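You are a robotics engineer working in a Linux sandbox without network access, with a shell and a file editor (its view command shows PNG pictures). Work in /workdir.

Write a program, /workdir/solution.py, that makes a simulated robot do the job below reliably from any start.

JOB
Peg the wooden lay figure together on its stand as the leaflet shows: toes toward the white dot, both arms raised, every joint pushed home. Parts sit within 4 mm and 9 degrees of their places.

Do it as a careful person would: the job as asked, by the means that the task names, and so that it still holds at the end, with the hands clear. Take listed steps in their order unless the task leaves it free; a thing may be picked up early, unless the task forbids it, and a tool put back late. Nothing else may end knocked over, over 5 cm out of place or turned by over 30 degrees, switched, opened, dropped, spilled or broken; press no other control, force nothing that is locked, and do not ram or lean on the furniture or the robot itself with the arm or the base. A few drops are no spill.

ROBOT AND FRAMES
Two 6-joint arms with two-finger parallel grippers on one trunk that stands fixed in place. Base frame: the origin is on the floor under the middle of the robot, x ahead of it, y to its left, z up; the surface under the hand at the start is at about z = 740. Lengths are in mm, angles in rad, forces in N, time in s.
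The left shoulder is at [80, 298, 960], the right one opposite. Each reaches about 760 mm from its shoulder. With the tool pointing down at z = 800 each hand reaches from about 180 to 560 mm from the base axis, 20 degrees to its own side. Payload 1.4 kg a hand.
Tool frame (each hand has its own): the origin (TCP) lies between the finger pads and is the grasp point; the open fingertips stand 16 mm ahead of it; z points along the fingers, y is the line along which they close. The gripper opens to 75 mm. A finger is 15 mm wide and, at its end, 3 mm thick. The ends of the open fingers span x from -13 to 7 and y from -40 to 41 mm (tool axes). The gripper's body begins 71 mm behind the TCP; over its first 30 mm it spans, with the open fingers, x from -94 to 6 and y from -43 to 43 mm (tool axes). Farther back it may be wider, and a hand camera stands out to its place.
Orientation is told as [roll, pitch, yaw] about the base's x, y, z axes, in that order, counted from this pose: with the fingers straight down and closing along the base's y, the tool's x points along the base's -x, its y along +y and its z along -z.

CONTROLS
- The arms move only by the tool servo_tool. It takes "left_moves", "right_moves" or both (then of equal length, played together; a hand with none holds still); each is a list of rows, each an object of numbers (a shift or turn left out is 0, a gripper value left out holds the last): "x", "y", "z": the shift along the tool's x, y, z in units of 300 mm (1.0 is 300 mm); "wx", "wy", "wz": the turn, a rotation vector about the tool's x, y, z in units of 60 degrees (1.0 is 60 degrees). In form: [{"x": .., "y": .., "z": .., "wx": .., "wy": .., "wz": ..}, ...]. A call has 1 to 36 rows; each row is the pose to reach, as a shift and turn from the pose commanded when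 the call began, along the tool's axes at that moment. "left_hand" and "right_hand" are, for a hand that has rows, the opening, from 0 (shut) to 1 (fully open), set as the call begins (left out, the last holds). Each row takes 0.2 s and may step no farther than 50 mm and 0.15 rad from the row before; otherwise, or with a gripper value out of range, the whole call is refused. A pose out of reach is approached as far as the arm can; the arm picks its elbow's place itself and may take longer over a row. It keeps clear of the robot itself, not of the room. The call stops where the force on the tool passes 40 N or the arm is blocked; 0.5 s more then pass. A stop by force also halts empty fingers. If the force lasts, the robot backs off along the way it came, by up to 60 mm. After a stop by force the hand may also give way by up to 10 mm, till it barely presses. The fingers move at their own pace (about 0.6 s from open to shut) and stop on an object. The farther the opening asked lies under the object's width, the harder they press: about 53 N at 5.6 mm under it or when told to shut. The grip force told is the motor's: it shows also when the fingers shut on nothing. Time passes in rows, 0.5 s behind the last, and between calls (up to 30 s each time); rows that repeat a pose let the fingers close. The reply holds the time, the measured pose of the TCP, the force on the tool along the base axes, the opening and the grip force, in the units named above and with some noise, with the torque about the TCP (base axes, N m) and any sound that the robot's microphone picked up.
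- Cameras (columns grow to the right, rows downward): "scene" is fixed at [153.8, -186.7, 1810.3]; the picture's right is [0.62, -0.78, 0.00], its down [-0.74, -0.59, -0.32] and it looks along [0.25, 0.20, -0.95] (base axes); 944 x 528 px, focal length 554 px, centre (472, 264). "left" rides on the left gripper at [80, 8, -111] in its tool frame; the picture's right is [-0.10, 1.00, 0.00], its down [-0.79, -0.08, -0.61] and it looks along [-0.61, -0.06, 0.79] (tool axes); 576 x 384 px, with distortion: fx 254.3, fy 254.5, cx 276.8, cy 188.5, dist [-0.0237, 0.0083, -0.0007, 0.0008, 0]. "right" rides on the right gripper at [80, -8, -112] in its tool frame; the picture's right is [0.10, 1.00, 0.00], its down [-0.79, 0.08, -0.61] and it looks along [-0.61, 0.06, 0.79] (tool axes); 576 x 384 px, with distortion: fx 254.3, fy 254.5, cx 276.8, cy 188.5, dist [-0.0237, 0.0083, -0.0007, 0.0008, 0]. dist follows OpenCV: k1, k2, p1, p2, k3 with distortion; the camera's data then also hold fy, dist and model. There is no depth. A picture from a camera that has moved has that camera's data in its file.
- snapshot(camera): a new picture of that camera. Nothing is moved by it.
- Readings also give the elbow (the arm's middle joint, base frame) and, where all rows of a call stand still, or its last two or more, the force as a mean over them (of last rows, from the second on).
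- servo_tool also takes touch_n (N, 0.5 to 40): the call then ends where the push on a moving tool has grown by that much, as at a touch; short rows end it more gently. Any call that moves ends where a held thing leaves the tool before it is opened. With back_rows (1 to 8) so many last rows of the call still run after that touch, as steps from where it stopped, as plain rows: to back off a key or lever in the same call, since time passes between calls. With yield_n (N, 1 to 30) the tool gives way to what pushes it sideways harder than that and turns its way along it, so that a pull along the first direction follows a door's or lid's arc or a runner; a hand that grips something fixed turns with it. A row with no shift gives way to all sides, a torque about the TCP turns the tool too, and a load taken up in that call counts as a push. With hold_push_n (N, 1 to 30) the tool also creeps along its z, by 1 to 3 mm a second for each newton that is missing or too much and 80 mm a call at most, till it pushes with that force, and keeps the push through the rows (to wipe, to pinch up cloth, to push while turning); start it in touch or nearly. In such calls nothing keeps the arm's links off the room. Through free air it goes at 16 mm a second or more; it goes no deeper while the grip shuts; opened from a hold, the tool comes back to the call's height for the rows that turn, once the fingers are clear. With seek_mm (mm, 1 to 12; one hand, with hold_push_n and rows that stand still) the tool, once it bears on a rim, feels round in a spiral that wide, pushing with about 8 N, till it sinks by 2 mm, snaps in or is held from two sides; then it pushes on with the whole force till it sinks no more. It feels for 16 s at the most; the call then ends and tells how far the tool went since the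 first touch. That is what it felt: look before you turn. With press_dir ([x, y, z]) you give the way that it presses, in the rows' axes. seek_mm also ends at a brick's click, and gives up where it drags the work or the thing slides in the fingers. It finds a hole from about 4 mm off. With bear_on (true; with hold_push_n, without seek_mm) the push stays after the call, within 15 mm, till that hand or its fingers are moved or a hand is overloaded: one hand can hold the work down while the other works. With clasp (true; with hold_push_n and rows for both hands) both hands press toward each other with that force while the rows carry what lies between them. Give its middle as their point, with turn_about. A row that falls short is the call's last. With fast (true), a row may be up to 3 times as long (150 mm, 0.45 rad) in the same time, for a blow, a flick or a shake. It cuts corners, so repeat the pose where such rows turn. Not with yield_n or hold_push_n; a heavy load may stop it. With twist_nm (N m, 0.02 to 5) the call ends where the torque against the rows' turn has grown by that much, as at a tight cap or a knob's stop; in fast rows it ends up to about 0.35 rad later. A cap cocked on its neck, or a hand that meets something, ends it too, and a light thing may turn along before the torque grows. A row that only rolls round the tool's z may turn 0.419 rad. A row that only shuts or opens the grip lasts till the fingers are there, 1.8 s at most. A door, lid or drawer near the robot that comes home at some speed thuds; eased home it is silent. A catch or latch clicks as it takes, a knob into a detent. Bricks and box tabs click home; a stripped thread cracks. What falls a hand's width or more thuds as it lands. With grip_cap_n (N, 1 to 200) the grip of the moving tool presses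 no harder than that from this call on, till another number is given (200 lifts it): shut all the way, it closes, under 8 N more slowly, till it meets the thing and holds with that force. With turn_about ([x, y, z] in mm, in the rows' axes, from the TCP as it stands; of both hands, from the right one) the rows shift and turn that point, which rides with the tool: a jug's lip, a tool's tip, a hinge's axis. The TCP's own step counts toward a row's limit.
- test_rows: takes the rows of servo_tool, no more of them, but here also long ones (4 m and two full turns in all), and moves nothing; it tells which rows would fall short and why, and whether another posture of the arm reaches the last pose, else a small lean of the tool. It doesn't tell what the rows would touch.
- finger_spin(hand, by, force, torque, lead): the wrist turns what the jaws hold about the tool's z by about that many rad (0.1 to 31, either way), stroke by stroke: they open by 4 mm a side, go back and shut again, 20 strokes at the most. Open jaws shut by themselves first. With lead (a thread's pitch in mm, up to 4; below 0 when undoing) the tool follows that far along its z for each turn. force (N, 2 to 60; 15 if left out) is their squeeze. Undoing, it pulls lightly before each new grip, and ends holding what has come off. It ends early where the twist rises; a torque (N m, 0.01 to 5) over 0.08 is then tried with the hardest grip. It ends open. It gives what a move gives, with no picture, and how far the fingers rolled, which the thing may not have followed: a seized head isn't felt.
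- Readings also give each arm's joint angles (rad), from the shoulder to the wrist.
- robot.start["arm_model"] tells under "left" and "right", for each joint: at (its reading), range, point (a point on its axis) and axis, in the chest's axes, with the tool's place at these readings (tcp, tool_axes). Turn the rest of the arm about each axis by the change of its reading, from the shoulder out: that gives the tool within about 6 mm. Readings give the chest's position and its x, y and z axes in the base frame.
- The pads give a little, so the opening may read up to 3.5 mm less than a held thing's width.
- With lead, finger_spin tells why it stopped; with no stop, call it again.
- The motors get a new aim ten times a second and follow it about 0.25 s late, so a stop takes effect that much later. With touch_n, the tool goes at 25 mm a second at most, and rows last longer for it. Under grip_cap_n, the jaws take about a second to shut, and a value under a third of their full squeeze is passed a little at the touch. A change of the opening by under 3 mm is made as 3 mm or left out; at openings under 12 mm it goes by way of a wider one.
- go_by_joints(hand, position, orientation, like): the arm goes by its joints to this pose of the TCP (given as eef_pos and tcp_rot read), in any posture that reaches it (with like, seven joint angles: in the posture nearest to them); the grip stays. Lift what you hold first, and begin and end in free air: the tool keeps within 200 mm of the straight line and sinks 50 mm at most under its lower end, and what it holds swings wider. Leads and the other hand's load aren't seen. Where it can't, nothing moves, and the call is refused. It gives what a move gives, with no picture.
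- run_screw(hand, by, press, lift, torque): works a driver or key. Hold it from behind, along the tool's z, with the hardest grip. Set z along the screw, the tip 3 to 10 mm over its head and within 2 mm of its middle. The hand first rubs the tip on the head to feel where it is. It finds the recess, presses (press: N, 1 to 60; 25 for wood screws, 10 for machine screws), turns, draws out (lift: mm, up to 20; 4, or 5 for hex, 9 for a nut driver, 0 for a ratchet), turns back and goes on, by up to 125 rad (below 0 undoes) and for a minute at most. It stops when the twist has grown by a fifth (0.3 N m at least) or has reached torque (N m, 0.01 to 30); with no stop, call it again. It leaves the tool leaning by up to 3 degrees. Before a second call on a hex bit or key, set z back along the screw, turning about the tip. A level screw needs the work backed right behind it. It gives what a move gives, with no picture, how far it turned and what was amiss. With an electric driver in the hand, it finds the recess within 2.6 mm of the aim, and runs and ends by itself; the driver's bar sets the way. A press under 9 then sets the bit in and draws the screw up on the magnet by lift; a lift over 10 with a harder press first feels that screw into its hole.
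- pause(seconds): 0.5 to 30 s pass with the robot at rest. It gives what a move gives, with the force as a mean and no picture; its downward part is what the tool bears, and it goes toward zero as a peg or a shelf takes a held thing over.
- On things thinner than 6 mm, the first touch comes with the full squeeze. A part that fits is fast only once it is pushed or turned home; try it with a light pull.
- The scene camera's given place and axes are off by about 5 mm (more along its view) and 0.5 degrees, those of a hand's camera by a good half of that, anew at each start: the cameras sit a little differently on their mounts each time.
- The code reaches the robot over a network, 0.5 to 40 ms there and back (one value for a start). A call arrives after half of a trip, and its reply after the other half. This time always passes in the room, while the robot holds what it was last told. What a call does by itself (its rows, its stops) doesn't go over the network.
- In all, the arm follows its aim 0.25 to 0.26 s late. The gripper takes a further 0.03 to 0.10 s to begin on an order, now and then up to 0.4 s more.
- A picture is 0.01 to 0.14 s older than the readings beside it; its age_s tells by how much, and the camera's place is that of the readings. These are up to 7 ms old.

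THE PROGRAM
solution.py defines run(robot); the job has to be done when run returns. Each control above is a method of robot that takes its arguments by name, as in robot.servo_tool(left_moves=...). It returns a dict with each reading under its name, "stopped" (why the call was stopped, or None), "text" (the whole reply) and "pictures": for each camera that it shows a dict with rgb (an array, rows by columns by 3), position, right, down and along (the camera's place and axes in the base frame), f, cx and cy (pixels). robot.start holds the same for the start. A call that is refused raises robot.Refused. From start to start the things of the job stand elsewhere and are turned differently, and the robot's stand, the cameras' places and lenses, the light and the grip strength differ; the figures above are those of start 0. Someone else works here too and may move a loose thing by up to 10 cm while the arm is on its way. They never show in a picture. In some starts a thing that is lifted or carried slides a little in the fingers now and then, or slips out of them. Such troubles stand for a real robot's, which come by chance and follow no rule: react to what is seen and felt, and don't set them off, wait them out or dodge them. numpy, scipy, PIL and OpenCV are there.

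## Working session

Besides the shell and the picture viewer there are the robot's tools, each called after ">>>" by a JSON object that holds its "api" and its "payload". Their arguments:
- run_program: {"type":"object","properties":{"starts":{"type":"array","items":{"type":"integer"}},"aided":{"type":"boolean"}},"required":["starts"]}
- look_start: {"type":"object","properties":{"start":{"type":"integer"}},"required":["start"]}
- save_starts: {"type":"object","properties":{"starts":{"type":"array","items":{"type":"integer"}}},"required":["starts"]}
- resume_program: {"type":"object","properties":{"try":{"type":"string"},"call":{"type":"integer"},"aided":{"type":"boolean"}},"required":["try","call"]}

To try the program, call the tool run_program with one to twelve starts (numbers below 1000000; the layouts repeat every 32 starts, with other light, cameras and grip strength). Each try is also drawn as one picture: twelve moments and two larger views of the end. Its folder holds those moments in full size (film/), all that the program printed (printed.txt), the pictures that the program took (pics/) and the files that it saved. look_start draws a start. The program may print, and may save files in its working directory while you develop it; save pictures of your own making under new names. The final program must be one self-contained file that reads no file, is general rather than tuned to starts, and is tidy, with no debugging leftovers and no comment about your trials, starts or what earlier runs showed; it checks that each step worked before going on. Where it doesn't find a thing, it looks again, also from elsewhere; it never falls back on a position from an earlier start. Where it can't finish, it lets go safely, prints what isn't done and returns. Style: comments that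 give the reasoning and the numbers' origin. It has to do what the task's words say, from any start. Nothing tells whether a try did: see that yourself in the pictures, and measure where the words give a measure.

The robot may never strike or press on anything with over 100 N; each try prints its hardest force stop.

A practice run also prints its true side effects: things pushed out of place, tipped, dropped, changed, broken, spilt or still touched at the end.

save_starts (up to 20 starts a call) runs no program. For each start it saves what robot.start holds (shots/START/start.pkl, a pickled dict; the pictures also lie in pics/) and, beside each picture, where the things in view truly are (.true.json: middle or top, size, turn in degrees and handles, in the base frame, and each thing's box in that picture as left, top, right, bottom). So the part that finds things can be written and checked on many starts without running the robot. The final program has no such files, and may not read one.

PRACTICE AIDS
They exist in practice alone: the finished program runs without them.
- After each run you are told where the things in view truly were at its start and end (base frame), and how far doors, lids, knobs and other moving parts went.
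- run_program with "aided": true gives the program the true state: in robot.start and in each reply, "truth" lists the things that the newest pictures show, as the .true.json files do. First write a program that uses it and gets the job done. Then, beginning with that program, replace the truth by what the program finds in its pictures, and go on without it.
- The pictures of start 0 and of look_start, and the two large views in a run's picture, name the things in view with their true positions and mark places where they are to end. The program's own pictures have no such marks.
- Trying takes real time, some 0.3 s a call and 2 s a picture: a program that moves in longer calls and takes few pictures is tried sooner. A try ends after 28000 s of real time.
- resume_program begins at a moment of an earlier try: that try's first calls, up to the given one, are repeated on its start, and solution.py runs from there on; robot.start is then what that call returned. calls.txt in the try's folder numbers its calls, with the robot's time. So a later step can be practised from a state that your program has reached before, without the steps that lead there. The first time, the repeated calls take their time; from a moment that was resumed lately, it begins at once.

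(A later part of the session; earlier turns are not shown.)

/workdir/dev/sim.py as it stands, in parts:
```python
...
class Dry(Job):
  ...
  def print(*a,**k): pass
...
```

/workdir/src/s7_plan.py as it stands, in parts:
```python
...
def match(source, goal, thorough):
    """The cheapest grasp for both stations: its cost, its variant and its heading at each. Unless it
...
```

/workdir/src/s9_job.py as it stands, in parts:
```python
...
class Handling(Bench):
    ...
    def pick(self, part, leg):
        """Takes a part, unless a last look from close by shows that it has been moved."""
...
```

```bash
cd /workdir
python3 dev/sum.py -q 033 | cut -c1-230
```

```text
== 033_start16
STOCK 23 views; wanted 17 lost [] found 17 call 45 t 55
45 footR p60 w6 =4.6 [0.7 0.4 -0.7 0.8 -0.6 13.3] 0.69 S0: 1.9,-1.2,14 0.9,-2.3,13 0.4,-1.8,14 1.3,-0.3,16 -0.9,0.3,9 -1.3,0.1,7 -0.9,0.2,1 | -0.7,-0.0,-1.4
190 thighR p52 w26 =24.0 [-0.6 -2.2 0.1 -3.3 -0.6 -0.2] 0.90 S4: 2.2,-0.4,17 1.7,-0.9,17 2.0,-0.4,16 1.6,0.1,17 0.3,-1.1,16 0.4,0.3,6 0.4,-0.4,0 | 0.3,-0.5,0.3
266 pelviR p52 w36 =35.2 [1 -0.4 0.9 0 -0.5 -0.8] 0.86 S6: 0.5,-0.3,23 0.5,0.8,12 0.5,0.8,0 | 0.4,0.9,-0.0
TROUBLE the pelvis does not show in its place call 292 t 413 [-96 -15 218] [-1 -33 234]
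AUDIT call 301 t 434 unseated [] loose 10
406 headR p52 w33 =30.8 [-0.6 -0 -0.7 -1.2 -0.6 -0.1] 0.89 S10: 3.0,0.6,15 0.8,-0.8,18 0.8,-1.4,12 -0.6,1.0,17 0.4,-0.7,16 -0.7,-2.7,12 -1.2,1.7,16 2nd -1.4,1.6,16 1.1,-1.1,20 -0.2,-0.8,16 -0.1,-1.7,12 0.8,1.7,17 1.3,-1.1,16 -0.3,
512 armR p52 w21 =18.8 [1.8 2 -0.7 -0.1 -0.2 -2.5] 0.87 S11: -1.5,-0.2,17 2nd -1.5,-0.3,17 1.2,0.4,19 0.0,-0.1,12 2.4,0.1,19 2nd 2.1,-1.3,19 1.6,-0.1,18 1.3,-0.6,19 2.9,2.6,15 -0.3,-1.2,19 2nd -0.2,1.8,20 0.4,-1.1,18 1.9,0.7,21 1.
TROUBLE the right arm does not reach call 590 t 777 [-66 -34 301] [-4 -92 306]
634 armL p0 w22 =20.2 [-1.6 -0.3 1.6 -0.2 -0.1 -1.3] 0.94 hand over =19.0 20.8 [-0.1 1 -0.9 -2.5 -0.2 -1.3] 0.87 S11: 0.6,0.2,18 0.1,0.4,8 -0.1,0.2,0 | -0.2,0.4,-0.5
675 foreaL p52 w14 =12.4 [-1 -0.3 -0.2 -2.4 0.1 -0.2] 0.81 S14: -2.2,1.5,16 2.4,1.1,16 1.3,0.0,17 0.5,0.1,8 0.5,-0.2,1 0.5,-0.1,0 | 0.4,-0.4,0.1
738 handL p52 w22 =20.6 [0.2 1.2 -0.7 1.9 0.1 -2.2] 0.91 S16: 0.4,0.1,15 0.0,0.6,6 -0.6,0.2,-0 -0.4,0.2,0 -0.4,0.2,1 -0.4,0.3,1 | 0.1,0.2,1.0
TROUBLE the hand does not show in its place call 773 t 1025 [-33 84 403] [-54 -35 350]
AUDIT call 795 t 1078 unseated [] loose 1 0:[-0.1 -0.1 -1.4 -0.5 0.4 -0.9] s0.00 1:[-0.3 -0.5 -1.1 -0.2 0.2 -0.1] s0.00 2:[-0.6 -0.5 1.3 0.6 0.5 0] s0.00 3:[0 -0.1 0.6 0.3 0.1 0] s0.00 4:[-0 0.9 -0.6 0 0.1 0] s0.00 5:[0.3 -0.2 -0.
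795 handR p0 w14 =13.2 [0.3 0.4 -0.1 1.1 -0 -0.8] 0.84 put down 
TROUBLE the hand has left the right hand call 805 t 1107 [-252 405 249] [-177 45 150]
AUDIT call 819 t 1136 unseated [] loose 0 0:[-0 -0.1 -1.4 -0.5 0.4 -0.9] s0.00 1:[-0.3 -0.5 -1.1 -0.2 0.2 -0.1] s0.00
STOCK 4 views; wanted ['hand'] lost [] found 1 hand(-152 57 t96 s0.94) call 838 t 1186
838 handR p98 w22 =19.6 [0.2 -2.6 0.7 -1.3 0.3 -18.3] 0.86 S15: 0.1,-0.8,18 0.6,-0.1,5 0.3,-0.2,-0 -0.4,0.0,1 -0.7,0.1,2 -0.5,0.1,1 | 0.5,0.2,-0.1
AUDIT call 887 t 1260 unseated [] loose 0 0:[-0 0.1 -1.4 -0.5 0.4 -0.8] s0.55 1:[-0.5 -0.4 -1.1 -0.2 0.2 -0.1] s0.00 2:[-0.6 -0.8 1.2 0.4 0.2 0] s0.85
END 17 call 889 t 1268 cpu 192 MB 457
== 033_start17
STOCK 23 views; wanted 17 lost [] found 17 foot(-180 98 t0 s0.77) call 45 t 55
75 footR p60 w6 =4.5 [1.3 0.5 0.1 0.7 -3.4 0.8] 0.83 S0: -1.4,-1.6,15 1.2,-1.1,16 2.1,-1.0,16 1.4,0.7,14 2.7,0.4,8 2.5,0.9,4 3.2,0.9,-1 3.0,1.1,-1 3.2,1.2,-1 3.6,1.1,-0 | -0.3,-1.0,-1.2
174 shinR p60 w21 =19.6 [-0.3 -0.2 1.5 0.1 0.2 -0.1] 0.58 S2: -0.6,-1.8,16 1.0,0.3,18 2.6,2.4,12 0.7,-1.2,14 0.6,0.2,18 2.1,-0.6,11 0.4,0.6,16 2nd 0.4,0.8,16 -0.5,-0.1,8 0.3,-0.3,0 | -0.2,0.0,0.9
257 thighR p52 w26 =24.4 [-0.8 -0.6 1.3 -0.5 1.2 -0.3] 0.90 S4: -1.0,-1.1,16 1.5,-1.3,15 1.0,-1.2,16 0.9,-0.9,14 0.5,-0.1,7 0.3,0.3,0 0.2,-0.0,0 | 0.0,0.0,0.4
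328 pelviL p52 w67
TROUBLE the left arm stopped in row 5 (left hand): the held thing left the tool; the commanded pose is now the measured one call 337 t 519 [-197 49 55] [-250 -316 253]
LAY
STOCK 4 views; wanted ['pelvis'] lost ['head'] found 1 pelv(-172 80 t0 s0.85) call 353 t 560
STOCK 4 views; wanted ['head'] lost [] found 1 head(39 -171 t80 s0.98) call 368 t 597
368 pelviR p52 w36
TROUBLE the pelvis has left the right hand call 375 t 611 [-254 460 250] [-175 77 55]
AUDIT call 383 t 629 unseated [] loose 10
STOCK 4 views; wanted ['pelvis'] lost [] found 1 pelv(-172 79 t1 s0.87) call 393 t 652
439 waistR p52 w6 =4.8 [-0.3 -0 0.7 2.3 0.4 0] 0.92 S7: -0.7,-2.4,13 2.4,0.3,19 0.8,-1.7,16 1.8,0.1,16 2.2,0.8,18 0.2,-1.6,15 0.8,-0.9,16 0.3,0.0,4 0.1,-0.2,-1 | 0.1,-0.0,-0.3
519 neckR p45 w16 =15.4 [1.1 -0.2 1.1 -0.4 -0.6 0] 0.85 S9: -1.0,-1.4,16 -0.0,-1.9,16 0.8,-1.4,17 1.1,-0.9,17 1.3,-1.3,12 0.0,0.3,17 0.1,0.0,5 0.2,-0.0,-0 | 0.0,-0.2,-0.2
605 armR p52 w22
TROUBLE the right arm does not reach call 610 t 954 [-257 461 250] [4 295 31]
STOCK 4 views; wanted ['arm'] lost [] found 1 arm(0 282 t2 s0.95) call 620 t 975
620 armR p52 w6 =4.5 [-0.4 -0.2 0.8 -0.7 -0.5 1.3] 0.89 S12: 1.2,1.6,17 0.6,0.9,16 -0.3,-0.3,8 -1.5,-2.0,7 -1.1,-3.1,6 -0.6,-2.9,6 -0.3,-3.0,6 6.5,0.4,16 1.2,-2.0,16 0.6,-0.9,20 -0.2,-2.1,9 -0.7,-4.1,10 -4.0,-5.7,9 -5.7,-6.6,9 -3.
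TROUBLE the right arm does not reach call 700 t 1062 [-40 158 292] [-1 83 314]
 put down 
TROUBLE the arm has left the right hand call 703 t 1081 [-40 158 292] [-143 -90 66]
AUDIT call 745 t 1168 unseated [7, 8, 9, 10] loose 5 0:[-0.2 -1.1 -0.9 -0 0.5 -0.1] s0.00 1:[-0.1 -0.7 -1 0.1 0.6 0.5] s0.00 2:[-0.2 0.5 0.6 0.3 -0.2 -0] s0.00 3:[0.1 -0.3 0.3 0.3 -0.4 0] s0.00 4:[0.3 0.2 -0.2 -0.5 0.2 0] s0.00 6:
STOCK 4 views; wanted ['waist ball', 'torso', 'neck', 'head', 'arm'] lost [] found 4 arm(-134 -91 t0 s0.90) wais(7 43 t3 s0.84) tors(171 35 t85 s0.81) head(263 174 t82 s0.61) call 772 t 1220
STOCK 4 views; wanted ['neck'] lost ['head'] found 0 call 781 t 1238
STOCK 4 views; wanted ['neck', 'head'] lost [] found 1 head(264 177 t82 s0.75) call 811 t 1278
STOCK 4 views; wanted ['neck'] lost [] found 0 call 827 t 1310
STOCK 4 views; wanted ['neck'] lost [] found 0 call 836 t 1328
STOCK 4 views; wanted ['neck'] lost [] found 0 call 853 t 1368
STOCK 18 views; wanted ['neck'] lost [] found 1 neck(98 386 t94 s0.78) call 897 t 1437
968 torsoL p98 w6 =4.5 [-1.9 -2 0.4 -0.4 1.6 -1.1] 0.75 S8: -1.7,-0.5,13 -0.7,-1.5,16 -0.3,-0.6,15 0.4,-0.2,10 -1.4,0.7,17 0.2,-0.8,17 0.4,-0.3,10 0.3,-1.0,16 2nd 0.5,-1.3,15 0.3,-0.5,17 0.3,-0.2,10 0.2,-1.6,14 -1.3,-0.3,16 0.3,-1
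1059 neckR p98 w16 =15.1 [0.1 -0 -0.4 0.8 -0.2 -0.2] 0.86 S9: 0.6,-1.0,16 0.6,-0.7,17 0.3,0.5,5 0.3,-0.2,-0 | 0.2,-0.4,-0.2
TROUBLE no grasp gets the head to its place call 1089 t 1693 [-77 33 336] [-13 -52 333]
STOCK 4 views; wanted ['head'] lost [] found 1 head(265 174 t82 s0.82) call 1103 t 1711
TROUBLE no grasp gets the head to its place call 1103 t 1711 [154 228 125] [-13 -52 333]
STOCK 4 views; wanted ['head'] lost [] found 1 head(261 175 t83 s0.86) call 1117 t 1728
TROUBLE no grasp gets the head to its place call 1117 t 1728 [146 200 124] [-13 -52 333]
STOCK 4 views; wanted ['head'] lost [] found 1 head(264 174 t83 s0.82) call 1131 t 1744
TROUBLE no grasp gets the head to its place call 1131 t 1744 [151 231 124] [-13 -52 333]
STOCK 4 views; wanted ['head'] lost [] found 1 head(265 175 t83 s0.83) call 1145 t 1762
TROUBLE no grasp gets the head to its place call 1145 t 1762 [145 199 122] [-13 -52 333]
STOCK 4 views; wanted ['head'] lost [] found 1 head(262 177 t82 s0.84) call 1159 t 1778
TROUBLE no grasp gets the head to its place call 1159 t 1778 [154 231 123] [-13 -52 333]
STOCK 4 views; wanted ['head'] lost [] found 1 head(263 176 t84 s0.84) call 1173 t 1795
TROUBLE no grasp gets the head to its place call 1173 t 1795 [157 229 123] [-13 -52 333]
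STOCK 4 views; wanted ['head'] lost [] found 1 head(264 176 t80 s0.81) call 1187 t 1810
TROUBLE no grasp gets the head to its place call 1187 t 1810 [152 230 124] [-13 -52 333]
STOCK 4 views; wanted ['head'] lost [] found 1 head(263 176 t80 s0.84) call 1201 t 1826
TROUBLE no grasp gets the head to its place call 1201 t 1826 [155 230 122] [-13 -52 333]
END 10 call 1203 t 1836 cpu 328 MB 454
== 033_start18
STOCK 22 views; wanted 17 lost [] found 17 call 43 t 51
89 footL p60 w6 =4.6 [0.6 0.2 1.4 0.1 -1 0.1] 0.77 S1: -2.7,0.6,15 -0.1,1.4,14 -1.1,-0.4,14 -0.7,-2.7,10 0.5,-2.2,10 0.7,-2.1,11 0.5,1.0,13 -0.7,-0.1,14 0.2,-0.1,5 0.0,-0.2,-0 | 0.1,-0.0,-1.4
296 thighL p52 w26 =24.5 [0.6 0.7 0.2 0.8 0.2 -0.2] 0.90 S5: -1.0,-0.3,16 1.4,-1.4,12 -0.6,-1.3,14 -0.6,-1.3,17 -0.1,-0.5,17 -0.1,-0.4,7 -0.0,-0.3,-0 | -0.2,-0.1,0.1
336 pelviL p45 w36 =35.1 [0.6 -0.7 1.6 -0.5 0.3 0.9] 0.87 S6: -1.1,-1.6,24 -0.6,-2.8,21 -1.5,-0.7,21 -1.7,-2.1,18 0.7,0.1,12 0.2,0.0,0 | 0.2,-0.2,-0.5
402 torsoL p45 w6 =4.8 [0.7 -1.7 0.7 -2.1 -0.5 -1.5] 0.81 S8: -0.1,-2.9,15 0.1,-1.6,16 -0.2,-1.4,18 -0.5,0.3,12 0.4,0.2,17 -0.5,-1.7,18 -1.1,-2.0,17 -1.5,-1.2,17 0.1,-1.1,18 0.2,-0.0,7 -0.1,0.1,1 | -0.0,-0.1,0.6
455 neckL p45 w16 =15.4 [-0.2 0.6 0.2 0.3 0.4 0] 0.90 S9: 0.9,-1.5,16 -0.4,-1.2,17 -1.5,-2.2,12 0.6,-0.4,19 0.1,-0.0,7 0.3,-0.1,0 | 0.1,0.0,0.0
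492 headR p60 w33 =31.9 [-0.5 1.1 1.4 3 1.7 0.1] 0.72 S10: -2.3,-3.2,16 0.3,-1.3,16 1.0,-1.6,12 -1.5,-0.3,16 -0.1,-2.3,17 1.0,-0.2,15 2.2,-0.8,12 -3.0,-0.3,17 2nd -2.8,0.6,19 0.0,-1.0,16 0.3,-1.1,12 -2.2,-1.6,14 0.5,-1.2,18 0.5,-1
630 armL p45 w6 not taken [0.1 0 -0.1 -0.4 1.3 -0.5] 0.05 120
STOCK 4 views; wanted ['arm'] lost [] found 1 arm(-49 333 t0 s0.94) call 640 t 830
756 handR p52 w22 =18.5 [-0.3 1.2 -1.7 -1.9 -3.6 -10.2] 0.87 S15: 9.6,-17.4,16 0.8,0.8,16 1.9,-1.2,14 -0.3,-1.4,16 2.2,-1.7,17 1.8,-1.8,18 2.4,0.5,18 1.2,0.4,19 0.8,-0.4,6 -0.2,0.5,-3 | -0.0,-0.0,0.2
AUDIT call 830 t 1062 unseated [] loose 0 0:[0.2 -0.6 -1.5 -0.5 0.6 0.2] s0.00 1:[-0.2 0.3 -1.2 0.4 0.6 -0.1] s0.00 8:[-0.5 0.1 1.5 0.6 0.4 0.5] s0.78
END 17 call 832 t 1070 cpu 214 MB 446
== 033_start19
STOCK 23 views; wanted 17 lost [] found 17 call 45 t 53
156 thighR p60 w26 =24.1 [0.2 0.1 1 0.4 -0.1 -0.2] 0.90 S4: -1.9,-2.2,16 2.5,0.3,16 -1.0,-0.8,17 0.0,-1.2,16 0.5,-0.3,6 0.3,-0.1,0 0.3,-0.2,0 0.1,-0.8,0 | 0.1,-0.1,0.3
230 pelviL p38 w67
TROUBLE the pelvis has left the left hand call 239 t 318 [-200 36 58] [-246 -472 252]
STOCK 4 views; wanted ['pelvis'] lost [] found 1 pelv(-197 34 t0 s0.84) call 249 t 339
249 pelviL p38 w67 =65.7 [0.1 -1.2 0.1 -0.7 0.1 0.7] 0.82 S6:
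TROUBLE the pelvis has left the left hand call 261 t 363 [-62 -4 205] [-245 -474 251]
AUDIT call 268 t 377 unseated [] loose 10
STOCK 4 views; wanted ['pelvis'] lost [] found 1 pelv(-129 -15 t89 s0.91) call 285 t 412
285 pelviR p98 w67 =65.3 [0.2 0.4 -0.1 -3.2 -0.7 -0.3] 0.81 S6: 1.4,1.0,22 0.2,-0.5,22 -0.5,-2.6,18 -1.4,5.5,20 3.2,3.6,19 -0.1,0.1,22 -0.3,-0.6,11 -0.4,-0.4,2 | -0.5,0.1,-0.4
347 waistL p52 w6 =5.0 [-0 0.1 0.3 0.7 0.7 0] 0.77 S7: 0.5,-0.8,17 -0.1,1.2,10 -0.7,-2.2,14 -1.0,-1.1,17 0.2,-1.1,16 0.1,-0.2,6 0.0,0.3,-0 | 0.0,0.2,-0.1
391 torsoR p75 w6 =5.0 [0.2 0.7 -1.7 -0.2 -3.5 0.4] 0.85 S8: 0.8,1.3,17 2nd 1.0,2.2,17 1.0,-1.1,17 0.8,-0.4,16 1.9,0.1,4 0.9,0.3,1 | 0.1,-0.1,1.0
431 neckL p45 w16 =14.9 [-0.9 0.7 -0.4 0.3 -0.7 -0] 0.84 S9: 0.6,-1.3,16 -0.9,-1.0,18 -2.1,-0.3,11 1.5,0.3,17 -1.2,-0.3,17 -0.3,-0.4,17 -0.4,0.2,7 -0.4,0.3,-0 | -0.2,0.1,-0.5
LAY
STOCK 4 views; wanted ['arm'] lost [] found 1 arm(-184 -18 t1 s0.95) call 532 t 735
532 armR p52 w22 not taken [0.1 -3 1.6 4 -6.9 14.7] 0.17 110
STOCK 4 views; wanted ['arm'] lost [] found 1 arm(-122 -2 t1 s0.93) call 545 t 771
545 armR p52 w22 =20.8 [4.1 -1.1 -0.7 -1.4 -0.6 -1.8] 0.91 S11: 0.1,0.9,15 2nd 0.4,2.0,15 0.4,-1.0,17 3.8,2.4,16 0.9,-1.0,17 1.4,0.9,15 -1.1,-2.5,18 2nd -0.6,-2.2,18 1.0,-0.5,16 0.4,0.6,7 0.4,0.7,0 0.4,1.0,0 0.6,1.2,2 0.4,0.8,0 | 
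626 armL p52 w22 =20.5 [2.5 0.4 -0.1 0 -0.2 -1.2] 0.88 S12: -1.2,0.8,17 2nd -1.1,0.2,17 1.2,1.0,18 1.0,0.1,19 2.2,-2.6,15 0.8,-1.6,16 1.3,0.1,17 4.2,-1.9,13 0.1,-0.2,20 2nd 0.6,-0.4,20 1.2,0.2,19 0.1,0.1,6 0.0,0.3,1 -0.0,1.9,0 | 0
747 handL p52 w22 =20.8 [0.2 -1.1 1.5 -0.7 0.2 0.5] 0.90 S16: -0.4,0.5,16 0.8,0.4,16 2.1,0.5,12 3.4,1.1,15 0.8,-0.0,18 0.6,-0.1,7 0.4,-0.1,1 -1.2,0.4,1 | 0.3,-0.1,0.3
AUDIT call 837 t 1153 unseated [] loose 0 1:[-0.5 0.3 -1.2 -0.5 0.1 0.1] s0.00
END 17 call 839 t 1162 cpu 198 MB 483
== 033_start20
STOCK 22 views; wanted 17 lost [] found 17 pelv(-239 16 t19 s0.85) neck(118 228 t1 s0.75) shin(137 365 t88 s0.80) call 63 t 137
63 footL p52 w6 =4.3 [-0.2 0.2 0.8 0.4 7 3.7] 0.88 S1: -0.5,0.9,14 -1.4,-1.4,14 -1.0,-1.1,14 1.1,-2.4,11 0.7,0.4,8 0.2,0.1,6 0.4,-0.1,1 | 0.7,-0.0,-1.5
131 shinR p52 w19 =18.0 [-2.1 -1.2 -0.7 -1.7 3.4 0.2] 0.87 S2: -1.2,-0.5,18 1.3,-0.1,15 1.1,-0.1,12 0.7,-1.7,16 0.8,0.8,16 1.4,-1.0,17 1.6,0.6,17 0.5,0.1,16 1.4,-0.5,12 1.8,-2.8,14 2nd 2.0,-3.0,13 1.9,-1.1,16 1.1,-0.0,17 -1.4,-0.4
272 thighR p45 w26 =24.5 [1.4 -0.2 1 0 -1.2 0.2] 0.86 S4: 1.8,-1.3,17 1.0,-1.2,16 -1.4,4.8,12 0.5,-1.4,16 0.6,-1.5,16 0.3,-0.7,18 0.1,-0.5,7 0.1,-0.2,0 | 0.1,0.0,0.2
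481 headR p45 w33 =31.0 [0.5 0.5 0.5 1.9 -3.6 0.1] 0.82 S10: 0.7,-1.1,15 0.3,-1.9,12 -1.8,0.9,15 0.8,-1.7,17 0.7,-0.5,16 -0.1,-0.3,7 -0.4,-0.2,0 | -0.1,-0.3,0.3
585 foreaL p52 w14 =12.6 [-1.2 -1 1.2 0.3 1.4 0] 0.90 S14: 1.7,0.1,16 -0.1,-0.2,18 0.5,0.2,7 0.2,-0.2,0 -0.4,-0.5,0 -0.0,-0.4,1 | -0.1,-0.0,0.1
621 foreaR p45 w14 =12.2 [-0.1 -0.3 0.3 0.7 1 -0.2] 0.89 S13: 2.2,1.0,17 -0.2,-0.4,16 0.2,-0.1,9 -0.7,0.1,2 -0.6,-0.2,1 -0.2,0.3,2 0.1,0.4,1 3.1,-2.4,16 1.1,-0.9,17 0.3,0.1,19 0.4,-0.0,9 -1.4,0.3,-0 -1.3,1.2,-0 -0.7,1.3,1 -0.8,0.1
712 handR p45 w22 =20.9 [-0.2 -1 0.2 1.7 -0.2 -0.7] 0.88 S15: -0.7,-0.8,17 0.3,0.0,18 0.4,-0.5,6 0.3,-0.4,1 -0.1,-0.2,1 -0.1,-0.2,0 -0.4,-0.2,1 | 0.2,-0.0,-0.1
767 handL p52 w22 =20.5 [-0.3 1 2.6 -1 0.3 -1.4] 0.89 S16: 0.2,0.4,17 0.3,0.3,7 0.2,0.5,1 -0.5,0.6,0 -0.3,0.6,0 -0.1,0.4,0 | -0.0,0.1,0.4
AUDIT call 818 t 1129 unseated [] loose 0 0:[0.4 -0.5 -0.8 0.3 -0.6 -0.7] s0.00 1:[-0 0.1 -1.1 -0.1 0.5 0.8] s0.62
END 17 call 819 t 1134 cpu 230 MB 433
== 033_start21
STOCK 26 views; wanted 17 lost [] found 17 foot(147 93 t1 s0.76) thig(55 -104 t1 s0.79) call 57 t 95
75 footR p60 w6
TROUBLE the fingers closed to 0.0 mm on the foot, not to 6 call 84 t 149 [-301 414 254] [-170 -39 92]
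STOCK 4 views; wanted ['foot'] lost [] found 1 foot(-146 0 t1 s0.93) call 96 t 180
113 footR p60 w6 =4.4 [1.6 -0.1 -0.4 0.3 3.6 -5.4] 0.47 S0: -1.2,-1.4,13 2.7,2.2,17 3.2,-1.3,13 2.6,-0.7,14 1.1,0.6,14 -0.6,0.6,9 0.1,-0.2,5 -0.1,-0.8,2 | 0.4,0.5,-2.1
178 footL p60 w6 =4.6 [-0.3 0.1 0.1 -1.2 6.6 3.2] 0.67 S1: -0.4,-1.5,14 -1.5,-2.7,14 -1.4,-1.6,13 -0.2,-0.3,14 -0.4,-0.1,6 -0.2,0.2,5 -0.2,0.2,5 -0.0,0.2,4 -0.2,0.3,4 0.8,-1.8,13 -1.0,-2.1,13 -1.2,-1.4,14 -2.2,-2.0,12 -1.3,-1.3,14
287 shinL p60 w19 =17.4 [-1.5 0.3 -0.6 -0.2 1.5 0.1] 0.81 S3: -1.7,-0.5,15 -0.2,-0.7,17 0.6,-2.5,12 0.3,-1.0,16 -0.7,-1.1,15 0.4,-0.4,4 0.4,-0.2,0 | 0.4,0.1,0.1
330 shinR p60 w19 =17.8 [-0.8 0.7 1 1.5 1.2 0] 0.79 S2: -1.4,-1.0,15 1.8,-0.7,18 3.1,-0.2,16 0.7,-0.6,18 0.3,-0.2,6 0.2,-0.3,0 | -0.0,-0.4,0.4
405 thighR p52 w26 =24.7 [-3.9 0.5 -3.5 1.4 4.7 -0.1] 0.85 S4: -1.3,-2.6,18 0.6,-0.1,16 -0.4,0.7,10 1.2,1.2,16 1.5,-1.5,17 0.7,-1.2,17 0.5,0.4,7 0.3,0.6,1 0.3,0.3,1 | 0.0,0.1,0.3
478 pelviR p52 w67 =65.6 [0.3 -3.6 3.3 -2.5 -0 1.1] 0.83 S6: 2.7,-1.3,21 -0.8,-1.3,22 0.5,-2.2,22 -0.0,-1.3,22 -0.4,0.2,15 -0.6,0.0,2 | -0.6,0.1,0.8
547 torsoR p75 w6 =4.8 [-0.2 -0.5 2.1 -0.6 -1.9 -0.4] 0.66 hand over =38.4 39.6 [0.6 -0.4 -0.7 -0.4 1.6 -0.9] 0.80 S8: 1.2,-2.3,17 0.3,-0.6,16 -0.0,-0.2,6 0.0,-0.3,1 | -0.0,-0.2,0.9
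594 neckR p52 w16 =15.5 [0.4 -0.1 1.3 -9.7 8 0.2] 0.81 S9: -0.7,-0.6,15 0.5,0.2,6 1.1,0.6,6 -0.0,0.9,6 0.0,0.7,6 -0.3,0.9,6 -5.0,4.7,15 0.9,0.5,16 -0.3,-0.1,20 1.8,-0.6,11 0.1,2.2,14 2nd 0.1,2.3,15 1.3,-1.0,17 1.4,1.5,20 0.4,-0.4,
TROUBLE the neck does not find its peg call 731 t 927 [-78 42 337] [-8 -9 324]
AUDIT call 757 t 979 unseated [] loose 8
757 neckR p52 w16 =15.7 [0.5 -0.1 2.4 4.2 -4.6 0] 0.58 S9: -0.4,-0.1,17 0.8,-1.7,12 1.6,0.9,17 -0.4,-1.9,18 -0.3,-2.2,16 0.5,-1.9,15 0.9,-1.8,16 0.6,-1.3,16 2nd 0.2,-1.5,17 -0.9,-1.9,18 1.2,-1.9,15 0.3,-1.1,18 0.2,-0.6,6 -0.2,0.0,
849 headR p52 w33 =30.8 [0.7 0.1 1.9 0.6 -1.1 0.1] 0.89 S10: -0.5,-0.8,18 0.3,-1.7,12 -0.4,1.5,15 0.5,-1.9,16 0.3,-1.6,22 0.9,0.3,17 0.7,0.1,4 0.1,0.5,1 | 0.6,-0.3,0.9
901 armR p52 w6 =4.3 [0.6 1.5 0.5 -1.3 -0.2 -2.8] 0.81 S11: -0.3,-0.7,16 1.8,0.2,19 2.5,-0.8,16 3.3,-0.8,17 0.9,-1.1,17 0.0,-0.1,8 0.1,0.2,4 0.0,0.1,4 -0.0,-0.1,4 0.2,0.9,4 -1.4,-1.3,17 3.2,0.5,18 -2.3,-1.5,16 3.1,-0.7,17 2.6,-0.1
TROUBLE the arm does not find its peg call 1091 t 1318 [-35 46 331] [-5 -88 318]
AUDIT call 1115 t 1360 unseated [] loose 6 1:[0 -1.3 -0.9 -0.5 -0.9 0.4] s0.89
1115 armL p52 w6 =4.3 [0.1 1.7 0.6 2.5 0 0.5] 0.95 S12: 2.6,-0.5,19 1.0,0.7,16 0.2,0.0,11 0.1,1.6,15 1.0,1.6,16 -0.1,0.8,19 0.5,0.5,14 0.3,-0.2,8 0.2,0.1,2 | 0.2,-0.6,-0.4
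1165 armR p52 w6 =4.3 [-0.4 0.2 -0.1 -3.7 0.7 3.6] 0.82 S11: 1.4,0.7,18 0.5,-1.6,17 -0.0,-1.2,20 -0.2,-0.9,16 1.2,-1.8,17 1.6,-2.3,17 0.2,-0.6,18 0.4,0.1,8 0.2,0.2,1 | 0.6,1.1,-0.4
1220 foreaL p60 w14 =12.5 [-0.3 -0.1 3.9 0.4 1 -0.1] 0.89 S14: -1.3,1.2,16 1.6,1.2,16 1.0,0.1,18 0.5,0.1,4 0.4,-0.1,0 0.3,-0.1,0 0.5,-0.1,0 0.6,-0.3,0 | 0.5,-0.1,0.2
1265 foreaR p60 w14 =12.5 [0.7 -0.9 2.3 -0.8 -0.8 0.1] 0.86 S13: 3.2,0.5,17 -0.0,-2.0,16 -0.0,-1.1,15 -1.6,-0.4,18 0.5,-2.6,15 -1.1,-1.7,16 1.1,0.2,18 0.5,-0.2,7 0.0,-0.2,0 0.2,0.0,0 0.2,0.1,0 0.1,-0.0,0 | 0.2,0.1,0.1
1329 handR p52 w22 =20.6 [-0.3 -1.1 0.7 0 0.1 0.3] 0.82 S15: 3.2,-0.6,15 -0.9,0.7,20 1.1,0.4,21 -4.1,-2.4,11 5.4,-1.8,12 -0.0,-0.5,20 0.1,-0.7,4 -0.8,-0.2,-0 | 0.2,-0.1,1.3
AUDIT call 1427 t 1701 unseated [] loose 0 0:[-0.2 0.5 -0.9 -0.3 0.7 0.1] s0.00
END 17 call 1429 t 1710 cpu 225 MB 450
```

View /workdir/runs/033_start17/film.png

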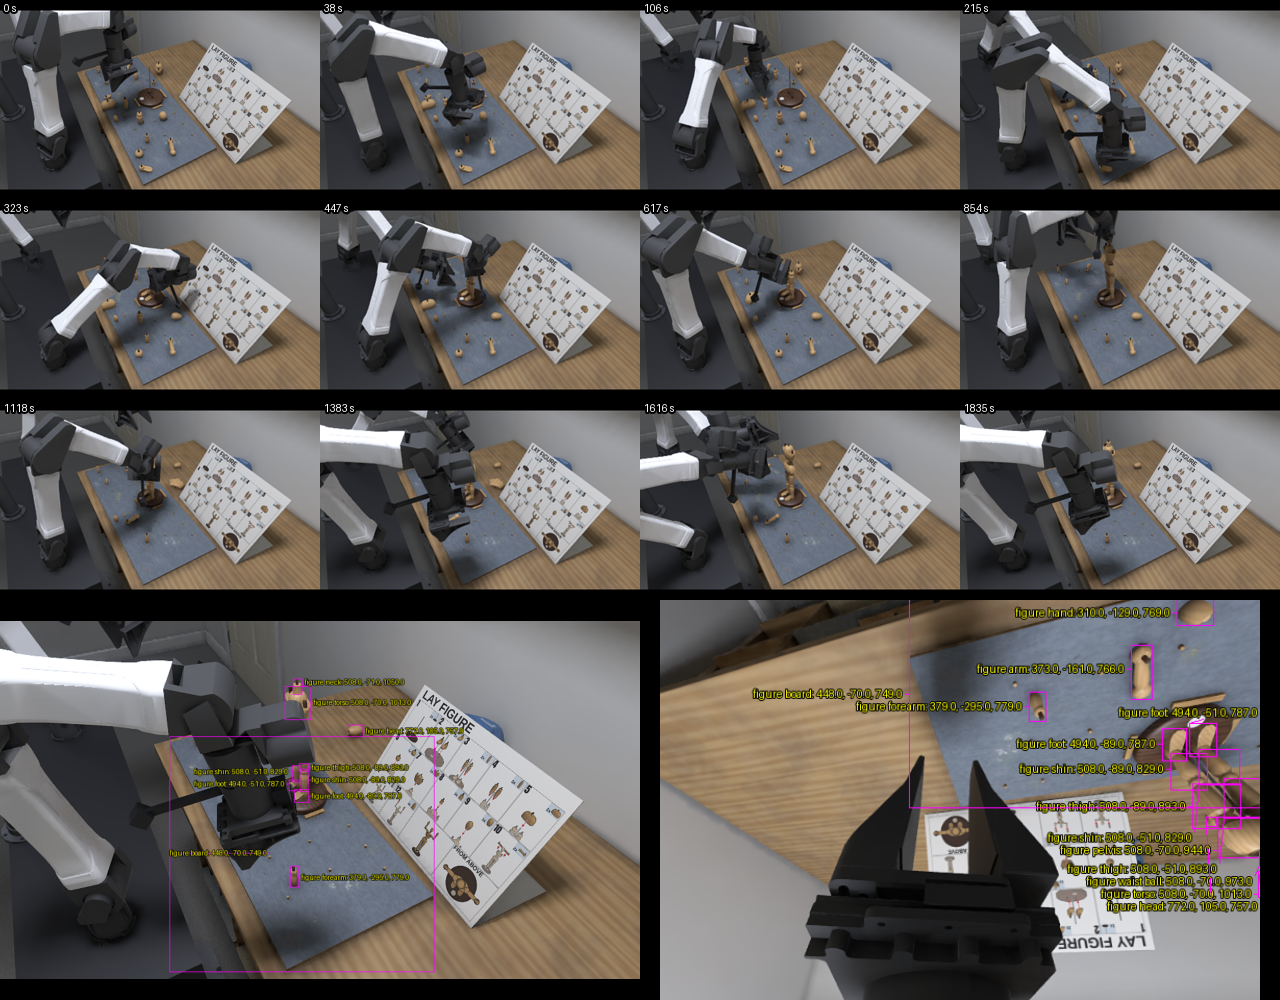

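```bash
cd /workdir; awk '/PICK arm/{f=1} f{print} /AUDIT/{if(f)exit}' runs/033_start17/out.txt | sed 's/  */ /g' | cut -c1-200; ls runs/033_start17 | tr '\n' ' '; cat dev/tiles.py
```

```text
PICK arm right [ 0. 282. 14.] pitch 52 w 22/42 cost 7.3 call 605 t 942
 sight [ 0.1 0.3 -0.3 -1.6 -0.8 -0.6] drift [-0.1 0. -0. -0. -0. 0. ] 0.93 95 peg 0.96
 sight [ 1.6 1. -0.5 -0.8 -0.7 -0.5] drift [-0.4 0.2 -0.1 -0. -0. -0. ] 0.85 100 peg 0.83
TROUBLE the right arm does not reach call 610 t 954 [-257. 461. 250.] [ 4. 295. 31.]
STOCK 4 views; wanted ['arm'] lost [] found 1 arm(0 282 t2 s0.95) call 620 t 975
PICK arm right [ -58. -296. 14.] pitch 52 w 6/26 cost 7.6 call 620 t 975
 sight [ 0.2 0.4 -0. 1.5 0.1 -0.4] drift [-0.8 -2. -0.3 0.3 -0.2 0.1] 0.91 124 peg 1.00
 sight [-0.4 0. 0.7 -0.2 -0.1 -0.6] drift [-0.7 -1.9 -0.3 0.3 -0.2 0.1] 0.91 136 peg 1.00
 hold change [-0.5 -1.4 1.1 -0.9 -0.6 0.9] 0.89
 width 4.5 hold [-0.4 -0.2 0.8 -0.7 -0.5 1.3] 0.89
 SEAT 12 call 628 t 986
 e [10.7 0.9 26.6 -0.6 -0. 0.1] 0.90 par [-0.4 0.4 -0. -0.4 -0.4 1.1] 0.74 F [-3. -4. -3.] tell [38, 10] true-est 
 e [ 1.2 1.6 17.1 -0.3 -0.1 -0.2] 0.91 par [-0.2 -0.1 -0.1 -0.2 0.3 0.3] 0.83 F [-1. 0. -2.] tell [43, 10] true-est 
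 e [ 0.6 0.9 16.4 -0.5 0.1 -0. ] 0.91 par [-0. -0. -0.1 -0.1 -0.1 -0.2] 0.84 F [4. 3. 2.] tell [43, 9] true-est 
 e [-0.3 -0.3 8.2 -0.5 0. 0.3] 0.94 par [ 0.7 0.3 0.1 0.5 -1. -0.1] 0.80 F [-1. -0. 0.] tell [41, 8] true-est 
 e [-1.5 -2. 6.7 -1.2 0.7 0. ] 0.93 par [-0. -0. -0.1 -0.3 -0. -0.8] 0.36 F [ 0. -0. 2.] tell [39, 10] true-est 
 e [-1.1 -3.1 6.5 -1.7 1.1 0.2] 0.88 par [ 0. -0.2 -0.1 -0.7 0.5 0.1] 0.47 F [-2. -2. 1.] tell [41, 9] true-est 
 e [-0.6 -2.9 6.1 -1.7 1.4 0.6] 0.87 par [ 0.1 -0.2 -0. -0.9 0.2 1.1] 0.46 F [2. 1. 3.] tell [42, 9] true-est 
 e [-0.3 -3. 6.3 -1.9 0.8 0.2] 0.91 par [ 0. -0. 0.1 -0.7 -0.2 -0. ] 0.51 F [3. 2. 3.] tell [43, 9] true-est 
 e [ 6.5 0.4 16.2 0.3 -1.8 0.9] 0.84 par [ 0.1 -1.1 0.2 1.2 -0.5 0.4] 0.68 F [-2. -1. -2.] tell [43, 10] true-est 
 e [ 1.2 -2. 15.6 -0.2 -0.3 1.6] 0.91 par [-0.3 -0. 0.1 1.1 0.1 0.8] 0.86 F [3. 2. 0.] tell [44, 9] true-est 
 e [ 0.6 -0.9 19.6 0.1 -0.3 1.7] 0.89 par [0. 0.1 0. 0.2 0.1 0.3] 0.79 F [-3. -0. -2.] tell [44, 8] true-est 
 e [-0.2 -2.1 9.4 -0.8 -0.5 1. ] 0.92 par [ 1.2 1.1 -0.1 -0.6 -0.4 -0.7] 0.58 F [ 1. 1. -0.] tell [43, 9] true-est 
 e [-0.7 -4.1 9.9 -1.8 -0.3 1.7] 0.90 par [ 0.9 1.3 -0. -0.7 0.1 -0.8] 0.41 F [-1. -2. -1.] tell [41, 10] true-est 
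 e [-4. -5.7 8.8 -2.1 1. -0.1] 0.89 par [-0.6 -0.2 -0.2 -0. -0.8 -2. ] 0.33 F [-2. -1. 2.] tell [43, 10] true-est 
 e [-5.7 -6.6 9.3 -2.2 2. 0.5] 0.81 par [-0.5 -0.4 -0. -0.5 -0.4 -0.6] 0.35 F [3. 3. 5.] tell [44, 11] true-est 
 e [-3.7 -4.9 9.2 -2.7 1.6 0.4] 0.83 par [ 0.3 -0.1 0. -0.3 0.1 -0.2] 0.35 F [4. 1. 3.] tell [45, 10] true-est 
 e [-3.9 -3.2 12.7 -3.1 -1.6 5.1] 0.63 par [ 0.1 -0.5 0. -0.2 -0.8 1.3] 0.26 F [3. 2. 2.] tell [45, 7] true-est 
 e [-0.7 -8.5 11.3 -8.8 -2.8 9.6] 0.56 par [ 0.6 0.1 0.3 -0.8 -0.4 2.4] 0.57 F [3. 2. 2.] tell [46, 19] 2nd true-est 
 e [-0.1 2.5 13.8 -6.8 -1.4 3.6] 0.47 par [ 0.3 0.1 0.2 -0.4 0. -0.2] 0.19 F [ 0. 0. -1.] tell [40, 20] true-est 
 e [ 0. 2. 14.3 -6.4 -2.1 4.2] 0.51 par [-0.4 0.1 0.2 -0.4 0. -0.1] 0.14 F [ 0. 0. -1.] tell [41, 9] 2nd true-est 
TROUBLE the right arm does not reach call 700 t 1062 [-40. 158. 292.] [ -1. 83. 314.]
 hold change [-0.7 -1. -0.8 1.3 2.7 -6.3] 0.85
 put down at [-94. -90. -0.] call 701 t 1062
TROUBLE the arm has left the right hand call 703 t 1081 [-40. 158. 292.] [-143. -90. 66.]
AUDIT call 745 t 1168 unseated [7, 8, 9, 10] loose 5 0:[-0.2 -1.1 -0.9 -0. 0.5 -0.1] s0.00 1:[-0.1 -0.7 -1. 0.1 0.6 0.5] s0.00 2:[-0.2 0.5 0.6 0.3 -0.2 -0. ] s0.00 3:[ 0.1 -0.3 0.3 0.3 -0.4 0. ] s0.00
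call0045.pkl call0060.pkl call0075.pkl call0129.pkl call0145.pkl call0174.pkl call0229.pkl call0257.pkl call0301.pkl call0328.pkl call0338.pkl call0342.pkl call0368.pkl call0376.pkl call0383.pkl call0393.pkl call0423.pkl call0439.pkl call0487.pkl call0519.pkl call0562.pkl call0577.pkl call0605.pkl call0611.pkl call0620.pkl call0701.pkl call0704.pkl call0745.pkl call0897.pkl call0914.pkl call0929.pkl call0968.pkl call1043.pkl call1059.pkl call1089.pkl call1103.pkl call1117.pkl call1131.pkl call1145.pkl call1159.pkl call1173.pkl call1187.pkl call1201.pkl calls.txt d0060.jpg d0075.jpg d0145.jpg d0439.jpg d0577.jpg d0703.jpg d0914.jpg d0929.jpg d1059.jpg film film.png log.pkl out.txt p0053.jpg p0068.jpg p0083.jpg p0137.jpg p0154.jpg p0183.jpg p0237.jpg p0265.jpg p0309.jpg p0337.jpg p0375.jpg p0402.jpg p0431.jpg p0447.jpg p0495.jpg p0528.jpg p0570.jpg p0585.jpg p0610.jpg p0628.jpg p0906.jpg p0922.jpg p0939.jpg p0976.jpg p1052.jpg p1069.jpg pics printed.txt s0129_00.jpg s0174_01.jpg s0229_02.jpg s0257_03.jpg s0301_04.jpg s0328_05.jpg s0423_06.jpg s0487_07.jpg s0519_08.jpg s0562_09.jpg s0605_10.jpg s0700_12.jpg s0968_07.jpg s1043_08.jpg s1089_09.jpg solution.py CEN={'foot':(0,-14,16.5),'arm':(26.2,0,14.5)}
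BYNAME={s.name:s for s in SHAPES+[STAND]}
def crop(v,c,r,n=300):
    eye=v.pose[:3,3];d=c-eye;L=norm(d);d=d/L;right=unit(np.cross(d,UP));down=np.cross(d,right)
    g=(np.arange(n)-(n-1)/2)/(n/2)*r;P=c+g[None,:,None]*right+g[:,None,None]*down
    uv=v.project(P).astype(np.float32)
    return cv2.remap(v.rgb,uv[...,0],uv[...,1],cv2.INTER_CUBIC),(lambda Q:(lambda q:np.stack([q@right,q@down],-1)/(q@d)[...,None]*L/r*(n/2)+(n-1)/2)(Q-eye))
STRIP=[]
def tile(v,c,bodies,text,r=50,n=220):
    im,pr=crop(v,c,r,n)
    for b in bodies:
        if not v.shows(b.centre,b.shape.radius): continue
        for q in pr(carry(b.pose,visible_outline(v,b,bodies,5)[0])): cv2.circle(im,tuple(np.round(q*16).astype(int).tolist()),9,(0,255,0),-1,cv2.LINE_AA,4)
    cv2.putText(im,text,(3,14),0,.45,(255,255,0),1);STRIP.append(im)
def flush(name,n=6):
    if not STRIP: return
    while len(STRIP)%n: STRIP.append(STRIP[0]*0)
    cv2.imwrite(name+'.jpg',np.vstack([np.hstack(STRIP[i:i+n]) for i in range(0,len(STRIP),n)])[...,::-1]);STRIP.clear()
```

View /workdir/runs/033_start17/s0700_12.jpg

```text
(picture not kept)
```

```bash
cd /workdir; cat > dev/stat.py <<'EOF'
import sys,re,glob,collections
import numpy as np
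rows=[]
for run in sorted(glob.glob('/workdir/runs/0*')):
    n=int(run.split('/')[-1][:3])
    if n<int(sys.argv[1]): continue
    try: L=open(run+'/out.txt').read().split('\n')
    except: continue
    cur=None;pick=None
    for l in L:
        l=re.sub(r'\s+',' ',l).replace('[ ','[').strip()
        if l.startswith('PICK'):
            m=re.match(r'PICK (\w+).* (left|right) .*pitch (-?\d+) w (\d+).*cost ([\d.]+)',l);pick=[m[1],m[2][0],int(m[3]),int(m[4]),float(m[5])];cur=None
        elif l.startswith('hand over') and pick: pick[1]='lr'[pick[1]=='l'];pick[2]=int(l.split()[3]);ho=True;pick[3]=-1
        elif l.startswith('width') and pick and pick[3]==-1: pick[3]=round(float(l.split()[2]))
        elif l.startswith('SEAT') and pick:
            cur=dict(run=run[-11:],pick=list(pick),step=int(l.split()[1]),call=l.split()[3],e=[],res='ok');rows.append(cur)
        elif l.startswith('e ') and cur is not None and ' F ' in l:
            cur['e'].append([float(x) for x in re.match(r'e \[(.*?)\]',l)[1].split()])
        elif l.startswith('TROUBLE') and cur is not None: cur['res']=l[8:45];cur=None
top=collections.defaultdict(lambda:12,pelvis=18,foot=10,arm=13)
for r in rows:
    z=np.array([e[2] for e in r['e']]);t=top[r['pick'][0]]
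    down=z<t+1.2;runs=[];k=0
    while k<len(z):
        if down[k]:
            j=k
            while j<len(z) and down[j]: j+=1
            runs.append(z[k:j].min());k=j
        else: k+=1
    r['miss']=sum(x>t-2.7 for x in runs);r['jam']=sum(2.5<x<=t-2.7 for x in runs);r['n']=len(z)
if __name__=='__main__':
    G=collections.defaultdict(list)
    for r in rows: G[r['pick'][0],r['pick'][3]].append(r)
    for k in sorted(G):
        g=G[k];print(k,len(g),'looks %.1f'%np.mean([r['n'] for r in g]),'miss %.2f'%np.mean([r['miss'] for r in g]),'jam %.2f'%np.mean([r['jam'] for r in g]),'trouble',sum(r['res']!='ok' for r in g))
    for r in rows:
        if r['pick'][0] in sys.argv[2:] or r['jam']: print(r['run'],r['call'],r['pick'],r['step'],r['n'],'miss',r['miss'],'jam',r['jam'],r['res'] if r['res']!='ok' else '')
EOF
ls runs | cut -c1-3 | uniq -c | tail -14 | tr '\n' ' '; mv dev/stat.py dev/seats.py; python3 dev/seats.py 24 arm
```

```text
      1 020       1 021       1 022       1 023       1 024       1 025       1 026       1 027       1 028       1 029       6 030       6 031       6 032       6 033 ('arm', 6) 25 looks 8.1 miss 0.36 jam 0.20 trouble 5
('arm', 18) 2 looks 7.0 miss 0.50 jam 0.00 trouble 2
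('arm', 21) 10 looks 8.9 miss 0.10 jam 0.00 trouble 4
('arm', 22) 15 looks 10.9 miss 0.20 jam 0.13 trouble 4
('foot', 6) 47 looks 6.5 miss 0.04 jam 0.04 trouble 0
('forearm', 14) 34 looks 6.9 miss 0.18 jam 0.03 trouble 2
('forearm', 17) 2 looks 5.5 miss 0.00 jam 0.00 trouble 0
('hand', 13) 1 looks 7.0 miss 0.00 jam 0.00 trouble 0
('hand', 20) 4 looks 7.0 miss 0.00 jam 0.00 trouble 1
('hand', 21) 6 looks 5.0 miss 0.00 jam 0.00 trouble 2
('hand', 22) 23 looks 6.6 miss 0.13 jam 0.00 trouble 4
('head', 33) 21 looks 9.6 miss 1.29 jam 0.00 trouble 0
('neck', 16) 24 looks 7.3 miss 0.67 jam 0.08 trouble 3
('pelvis', 36) 11 looks 5.1 miss 0.18 jam 0.00 trouble 2
('pelvis', 67) 14 looks 6.4 miss 0.36 jam 0.00 trouble 1
('shin', 19) 29 looks 5.7 miss 0.38 jam 0.00 trouble 1
('shin', 21) 19 looks 5.5 miss 0.21 jam 0.00 trouble 1
('thigh', 26) 48 looks 6.8 miss 0.23 jam 0.00 trouble 2
('torso', 6) 19 looks 6.4 miss 0.42 jam 0.00 trouble 3
('torso', 40) 7 looks 4.7 miss 0.00 jam 0.00 trouble 1
('waist', 6) 26 looks 5.3 miss 0.35 jam 0.00 trouble 4
/029_start2 522 ['arm', 'l', 45, 6, 8.0] 12 5 miss 0 jam 0 
/029_start2 551 ['arm', 'r', 60, 6, 10.5] 11 7 miss 1 jam 0 
/029_start2 589 ['forearm', 'l', 60, 14, 1.5] 13 25 miss 3 jam 1 
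/030_start0 579 ['arm', 'l', 52, 22, 4.5] 12 16 miss 2 jam 0 
/030_start0 645 ['arm', 'r', 52, 22, 5.5] 11 5 miss 0 jam 0 
/030_start1 457 ['arm', 'l', 60, 6, 7.6] 12 5 miss 0 jam 0 
/030_start1 502 ['arm', 'r', 75, 21, 10.9] 11 6 miss 0 jam 0 
030_start10 584 ['arm', 'r', 52, 6, 7.6] 11 0 miss 0 jam 0 the arm has left the right hand call 
030_start10 618 ['arm', 'r', 52, 6, 7.6] 11 7 miss 0 jam 0 
030_start10 670 ['arm', 'r', 105, 6, 14.0] 12 4 miss 0 jam 0 
/030_start4 376 ['arm', 'r', 52, 22, 4.4] 11 5 miss 0 jam 0 
/030_start4 407 ['arm', 'l', 45, 21, 5.9] 12 5 miss 0 jam 0 
/030_start5 509 ['arm', 'r', 45, 22, 5.8] 11 6 miss 0 jam 0 
/030_start5 542 ['arm', 'r', 38, 21, 8.1] 12 5 miss 0 jam 0 
/030_start6 502 ['arm', 'r', 45, 22, 4.1] 11 8 miss 0 jam 0 
/030_start6 542 ['arm', 'l', 52, 22, 4.6] 12 5 miss 0 jam 0 
031_start12 831 ['arm', 'l', 52, 22, 5.0] 12 0 miss 0 jam 0 forced call 835 t 1268 [61. 155. 200.
031_start12 865 ['arm', 'l', 52, 6, 7.6] 12 5 miss 0 jam 0 
031_start12 908 ['arm', 'r', 60, 6, 8.1] 11 7 miss 0 jam 0 
/031_start3 466 ['arm', 'r', 52, 6, 8.0] 11 6 miss 0 jam 0 
/031_start3 502 ['arm', 'l', 45, 6, 8.6] 12 0 miss 0 jam 0 forced call 506 t 626 [116. 118. 187.
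/031_start3 559 ['arm', 'l', 60, 6, 7.3] 12 4 miss 0 jam 0 
032_start34 599 ['neck', 'l', 45, 16, 4.4] 9 8 miss 0 jam 1 
032_start34 669 ['arm', 'l', 45, 6, 8.1] 12 5 miss 0 jam 0 
032_start34 713 ['arm', 'r', 82, 21, 10.5] 11 5 miss 0 jam 0 
032_start39 838 ['arm', 'l', 52, 22, 4.1] 12 26 miss 0 jam 0 the arm does not find its peg call 92
032_start39 960 ['arm', 'l', 60, 6, 9.7] 11 23 miss 6 jam 0 the arm does not find its peg call 10
032_start39 1075 ['arm', 'r', 52, 22, 5.2] 11 7 miss 0 jam 0 
032_start39 1249 ['arm', 'l', 75, 21, 9.9] 12 8 miss 0 jam 0 the left arm does not reach call 1277
032_start39 1304 ['arm', 'l', 52, 22, 10.7] 12 33 miss 0 jam 1 the arm does not find its peg call 14
032_start39 1493 ['arm', 'r', 68, 18, 1.1] 11 7 miss 1 jam 0 the arm and its peg do not both show 
032_start40 571 ['arm', 'l', 60, 6, 7.7] 11 4 miss 0 jam 0 
032_start40 702 ['arm', 'l', 52, 21, 7.3] 12 3 miss 0 jam 0 the left arm does not reach call 712 
032_start45 465 ['arm', 'r', 52, 22, 5.5] 11 0 miss 0 jam 0 the arm has left the right hand call 
032_start45 539 ['arm', 'l', 52, 6, 9.4] 11 9 miss 0 jam 0 
032_start45 697 ['arm', 'l', 82, 21, 9.9] 12 28 miss 0 jam 0 the arm does not find its peg call 79
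032_start45 841 ['arm', 'r', 68, 18, 1.1] 11 7 miss 0 jam 0 the arm and its peg do not both show 
032_start46 539 ['arm', 'r', 52, 6, 7.6] 11 5 miss 0 jam 0 
032_start46 569 ['arm', 'l', 52, 6, 7.9] 12 4 miss 0 jam 0 
032_start47 610 ['arm', 'r', 52, 6, 7.6] 11 4 miss 0 jam 0 
032_start47 652 ['arm', 'l', 52, 22, 5.3] 12 16 miss 0 jam 1 
033_start16 520 ['arm', 'r', 52, 21, 6.6] 11 19 miss 1 jam 0 the right arm does not reach call 590
033_start16 610 ['arm', 'l', 52, 22, 4.6] 12 6 miss 0 jam 0 
033_start16 657 ['arm', 'r', 90, 21, 10.3] 11 4 miss 0 jam 0 
033_start17 628 ['arm', 'r', 52, 6, 7.6] 12 20 miss 0 jam 2 the right arm does not reach call 700
033_start18 608 ['arm', 'r', 52, 6, 7.6] 11 5 miss 0 jam 0 
033_start18 649 ['arm', 'l', 52, 6, 7.6] 12 4 miss 0 jam 0 
033_start19 553 ['arm', 'r', 52, 22, 6.2] 11 15 miss 0 jam 0 
033_start19 635 ['arm', 'l', 52, 22, 4.0] 12 15 miss 1 jam 0 
033_start20 529 ['arm', 'r', 45, 21, 6.8] 11 6 miss 0 jam 0 
033_start20 563 ['arm', 'l', 45, 6, 7.8] 12 5 miss 0 jam 0 
033_start21 188 ['foot', 'l', 60, 6, 9.7] 1 27 miss 1 jam 2 
033_start21 604 ['neck', 'r', 52, 16, 4.0] 9 30 miss 5 jam 1 the neck does not find its peg call 7
033_start21 910 ['arm', 'r', 52, 6, 7.6] 11 44 miss 1 jam 3 the arm does not find its peg call 10
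033_start21 1123 ['arm', 'l', 52, 6, 7.7] 12 10 miss 1 jam 0 
033_start21 1173 ['arm', 'r', 52, 6, 8.1] 11 10 miss 0 jam 0 
```

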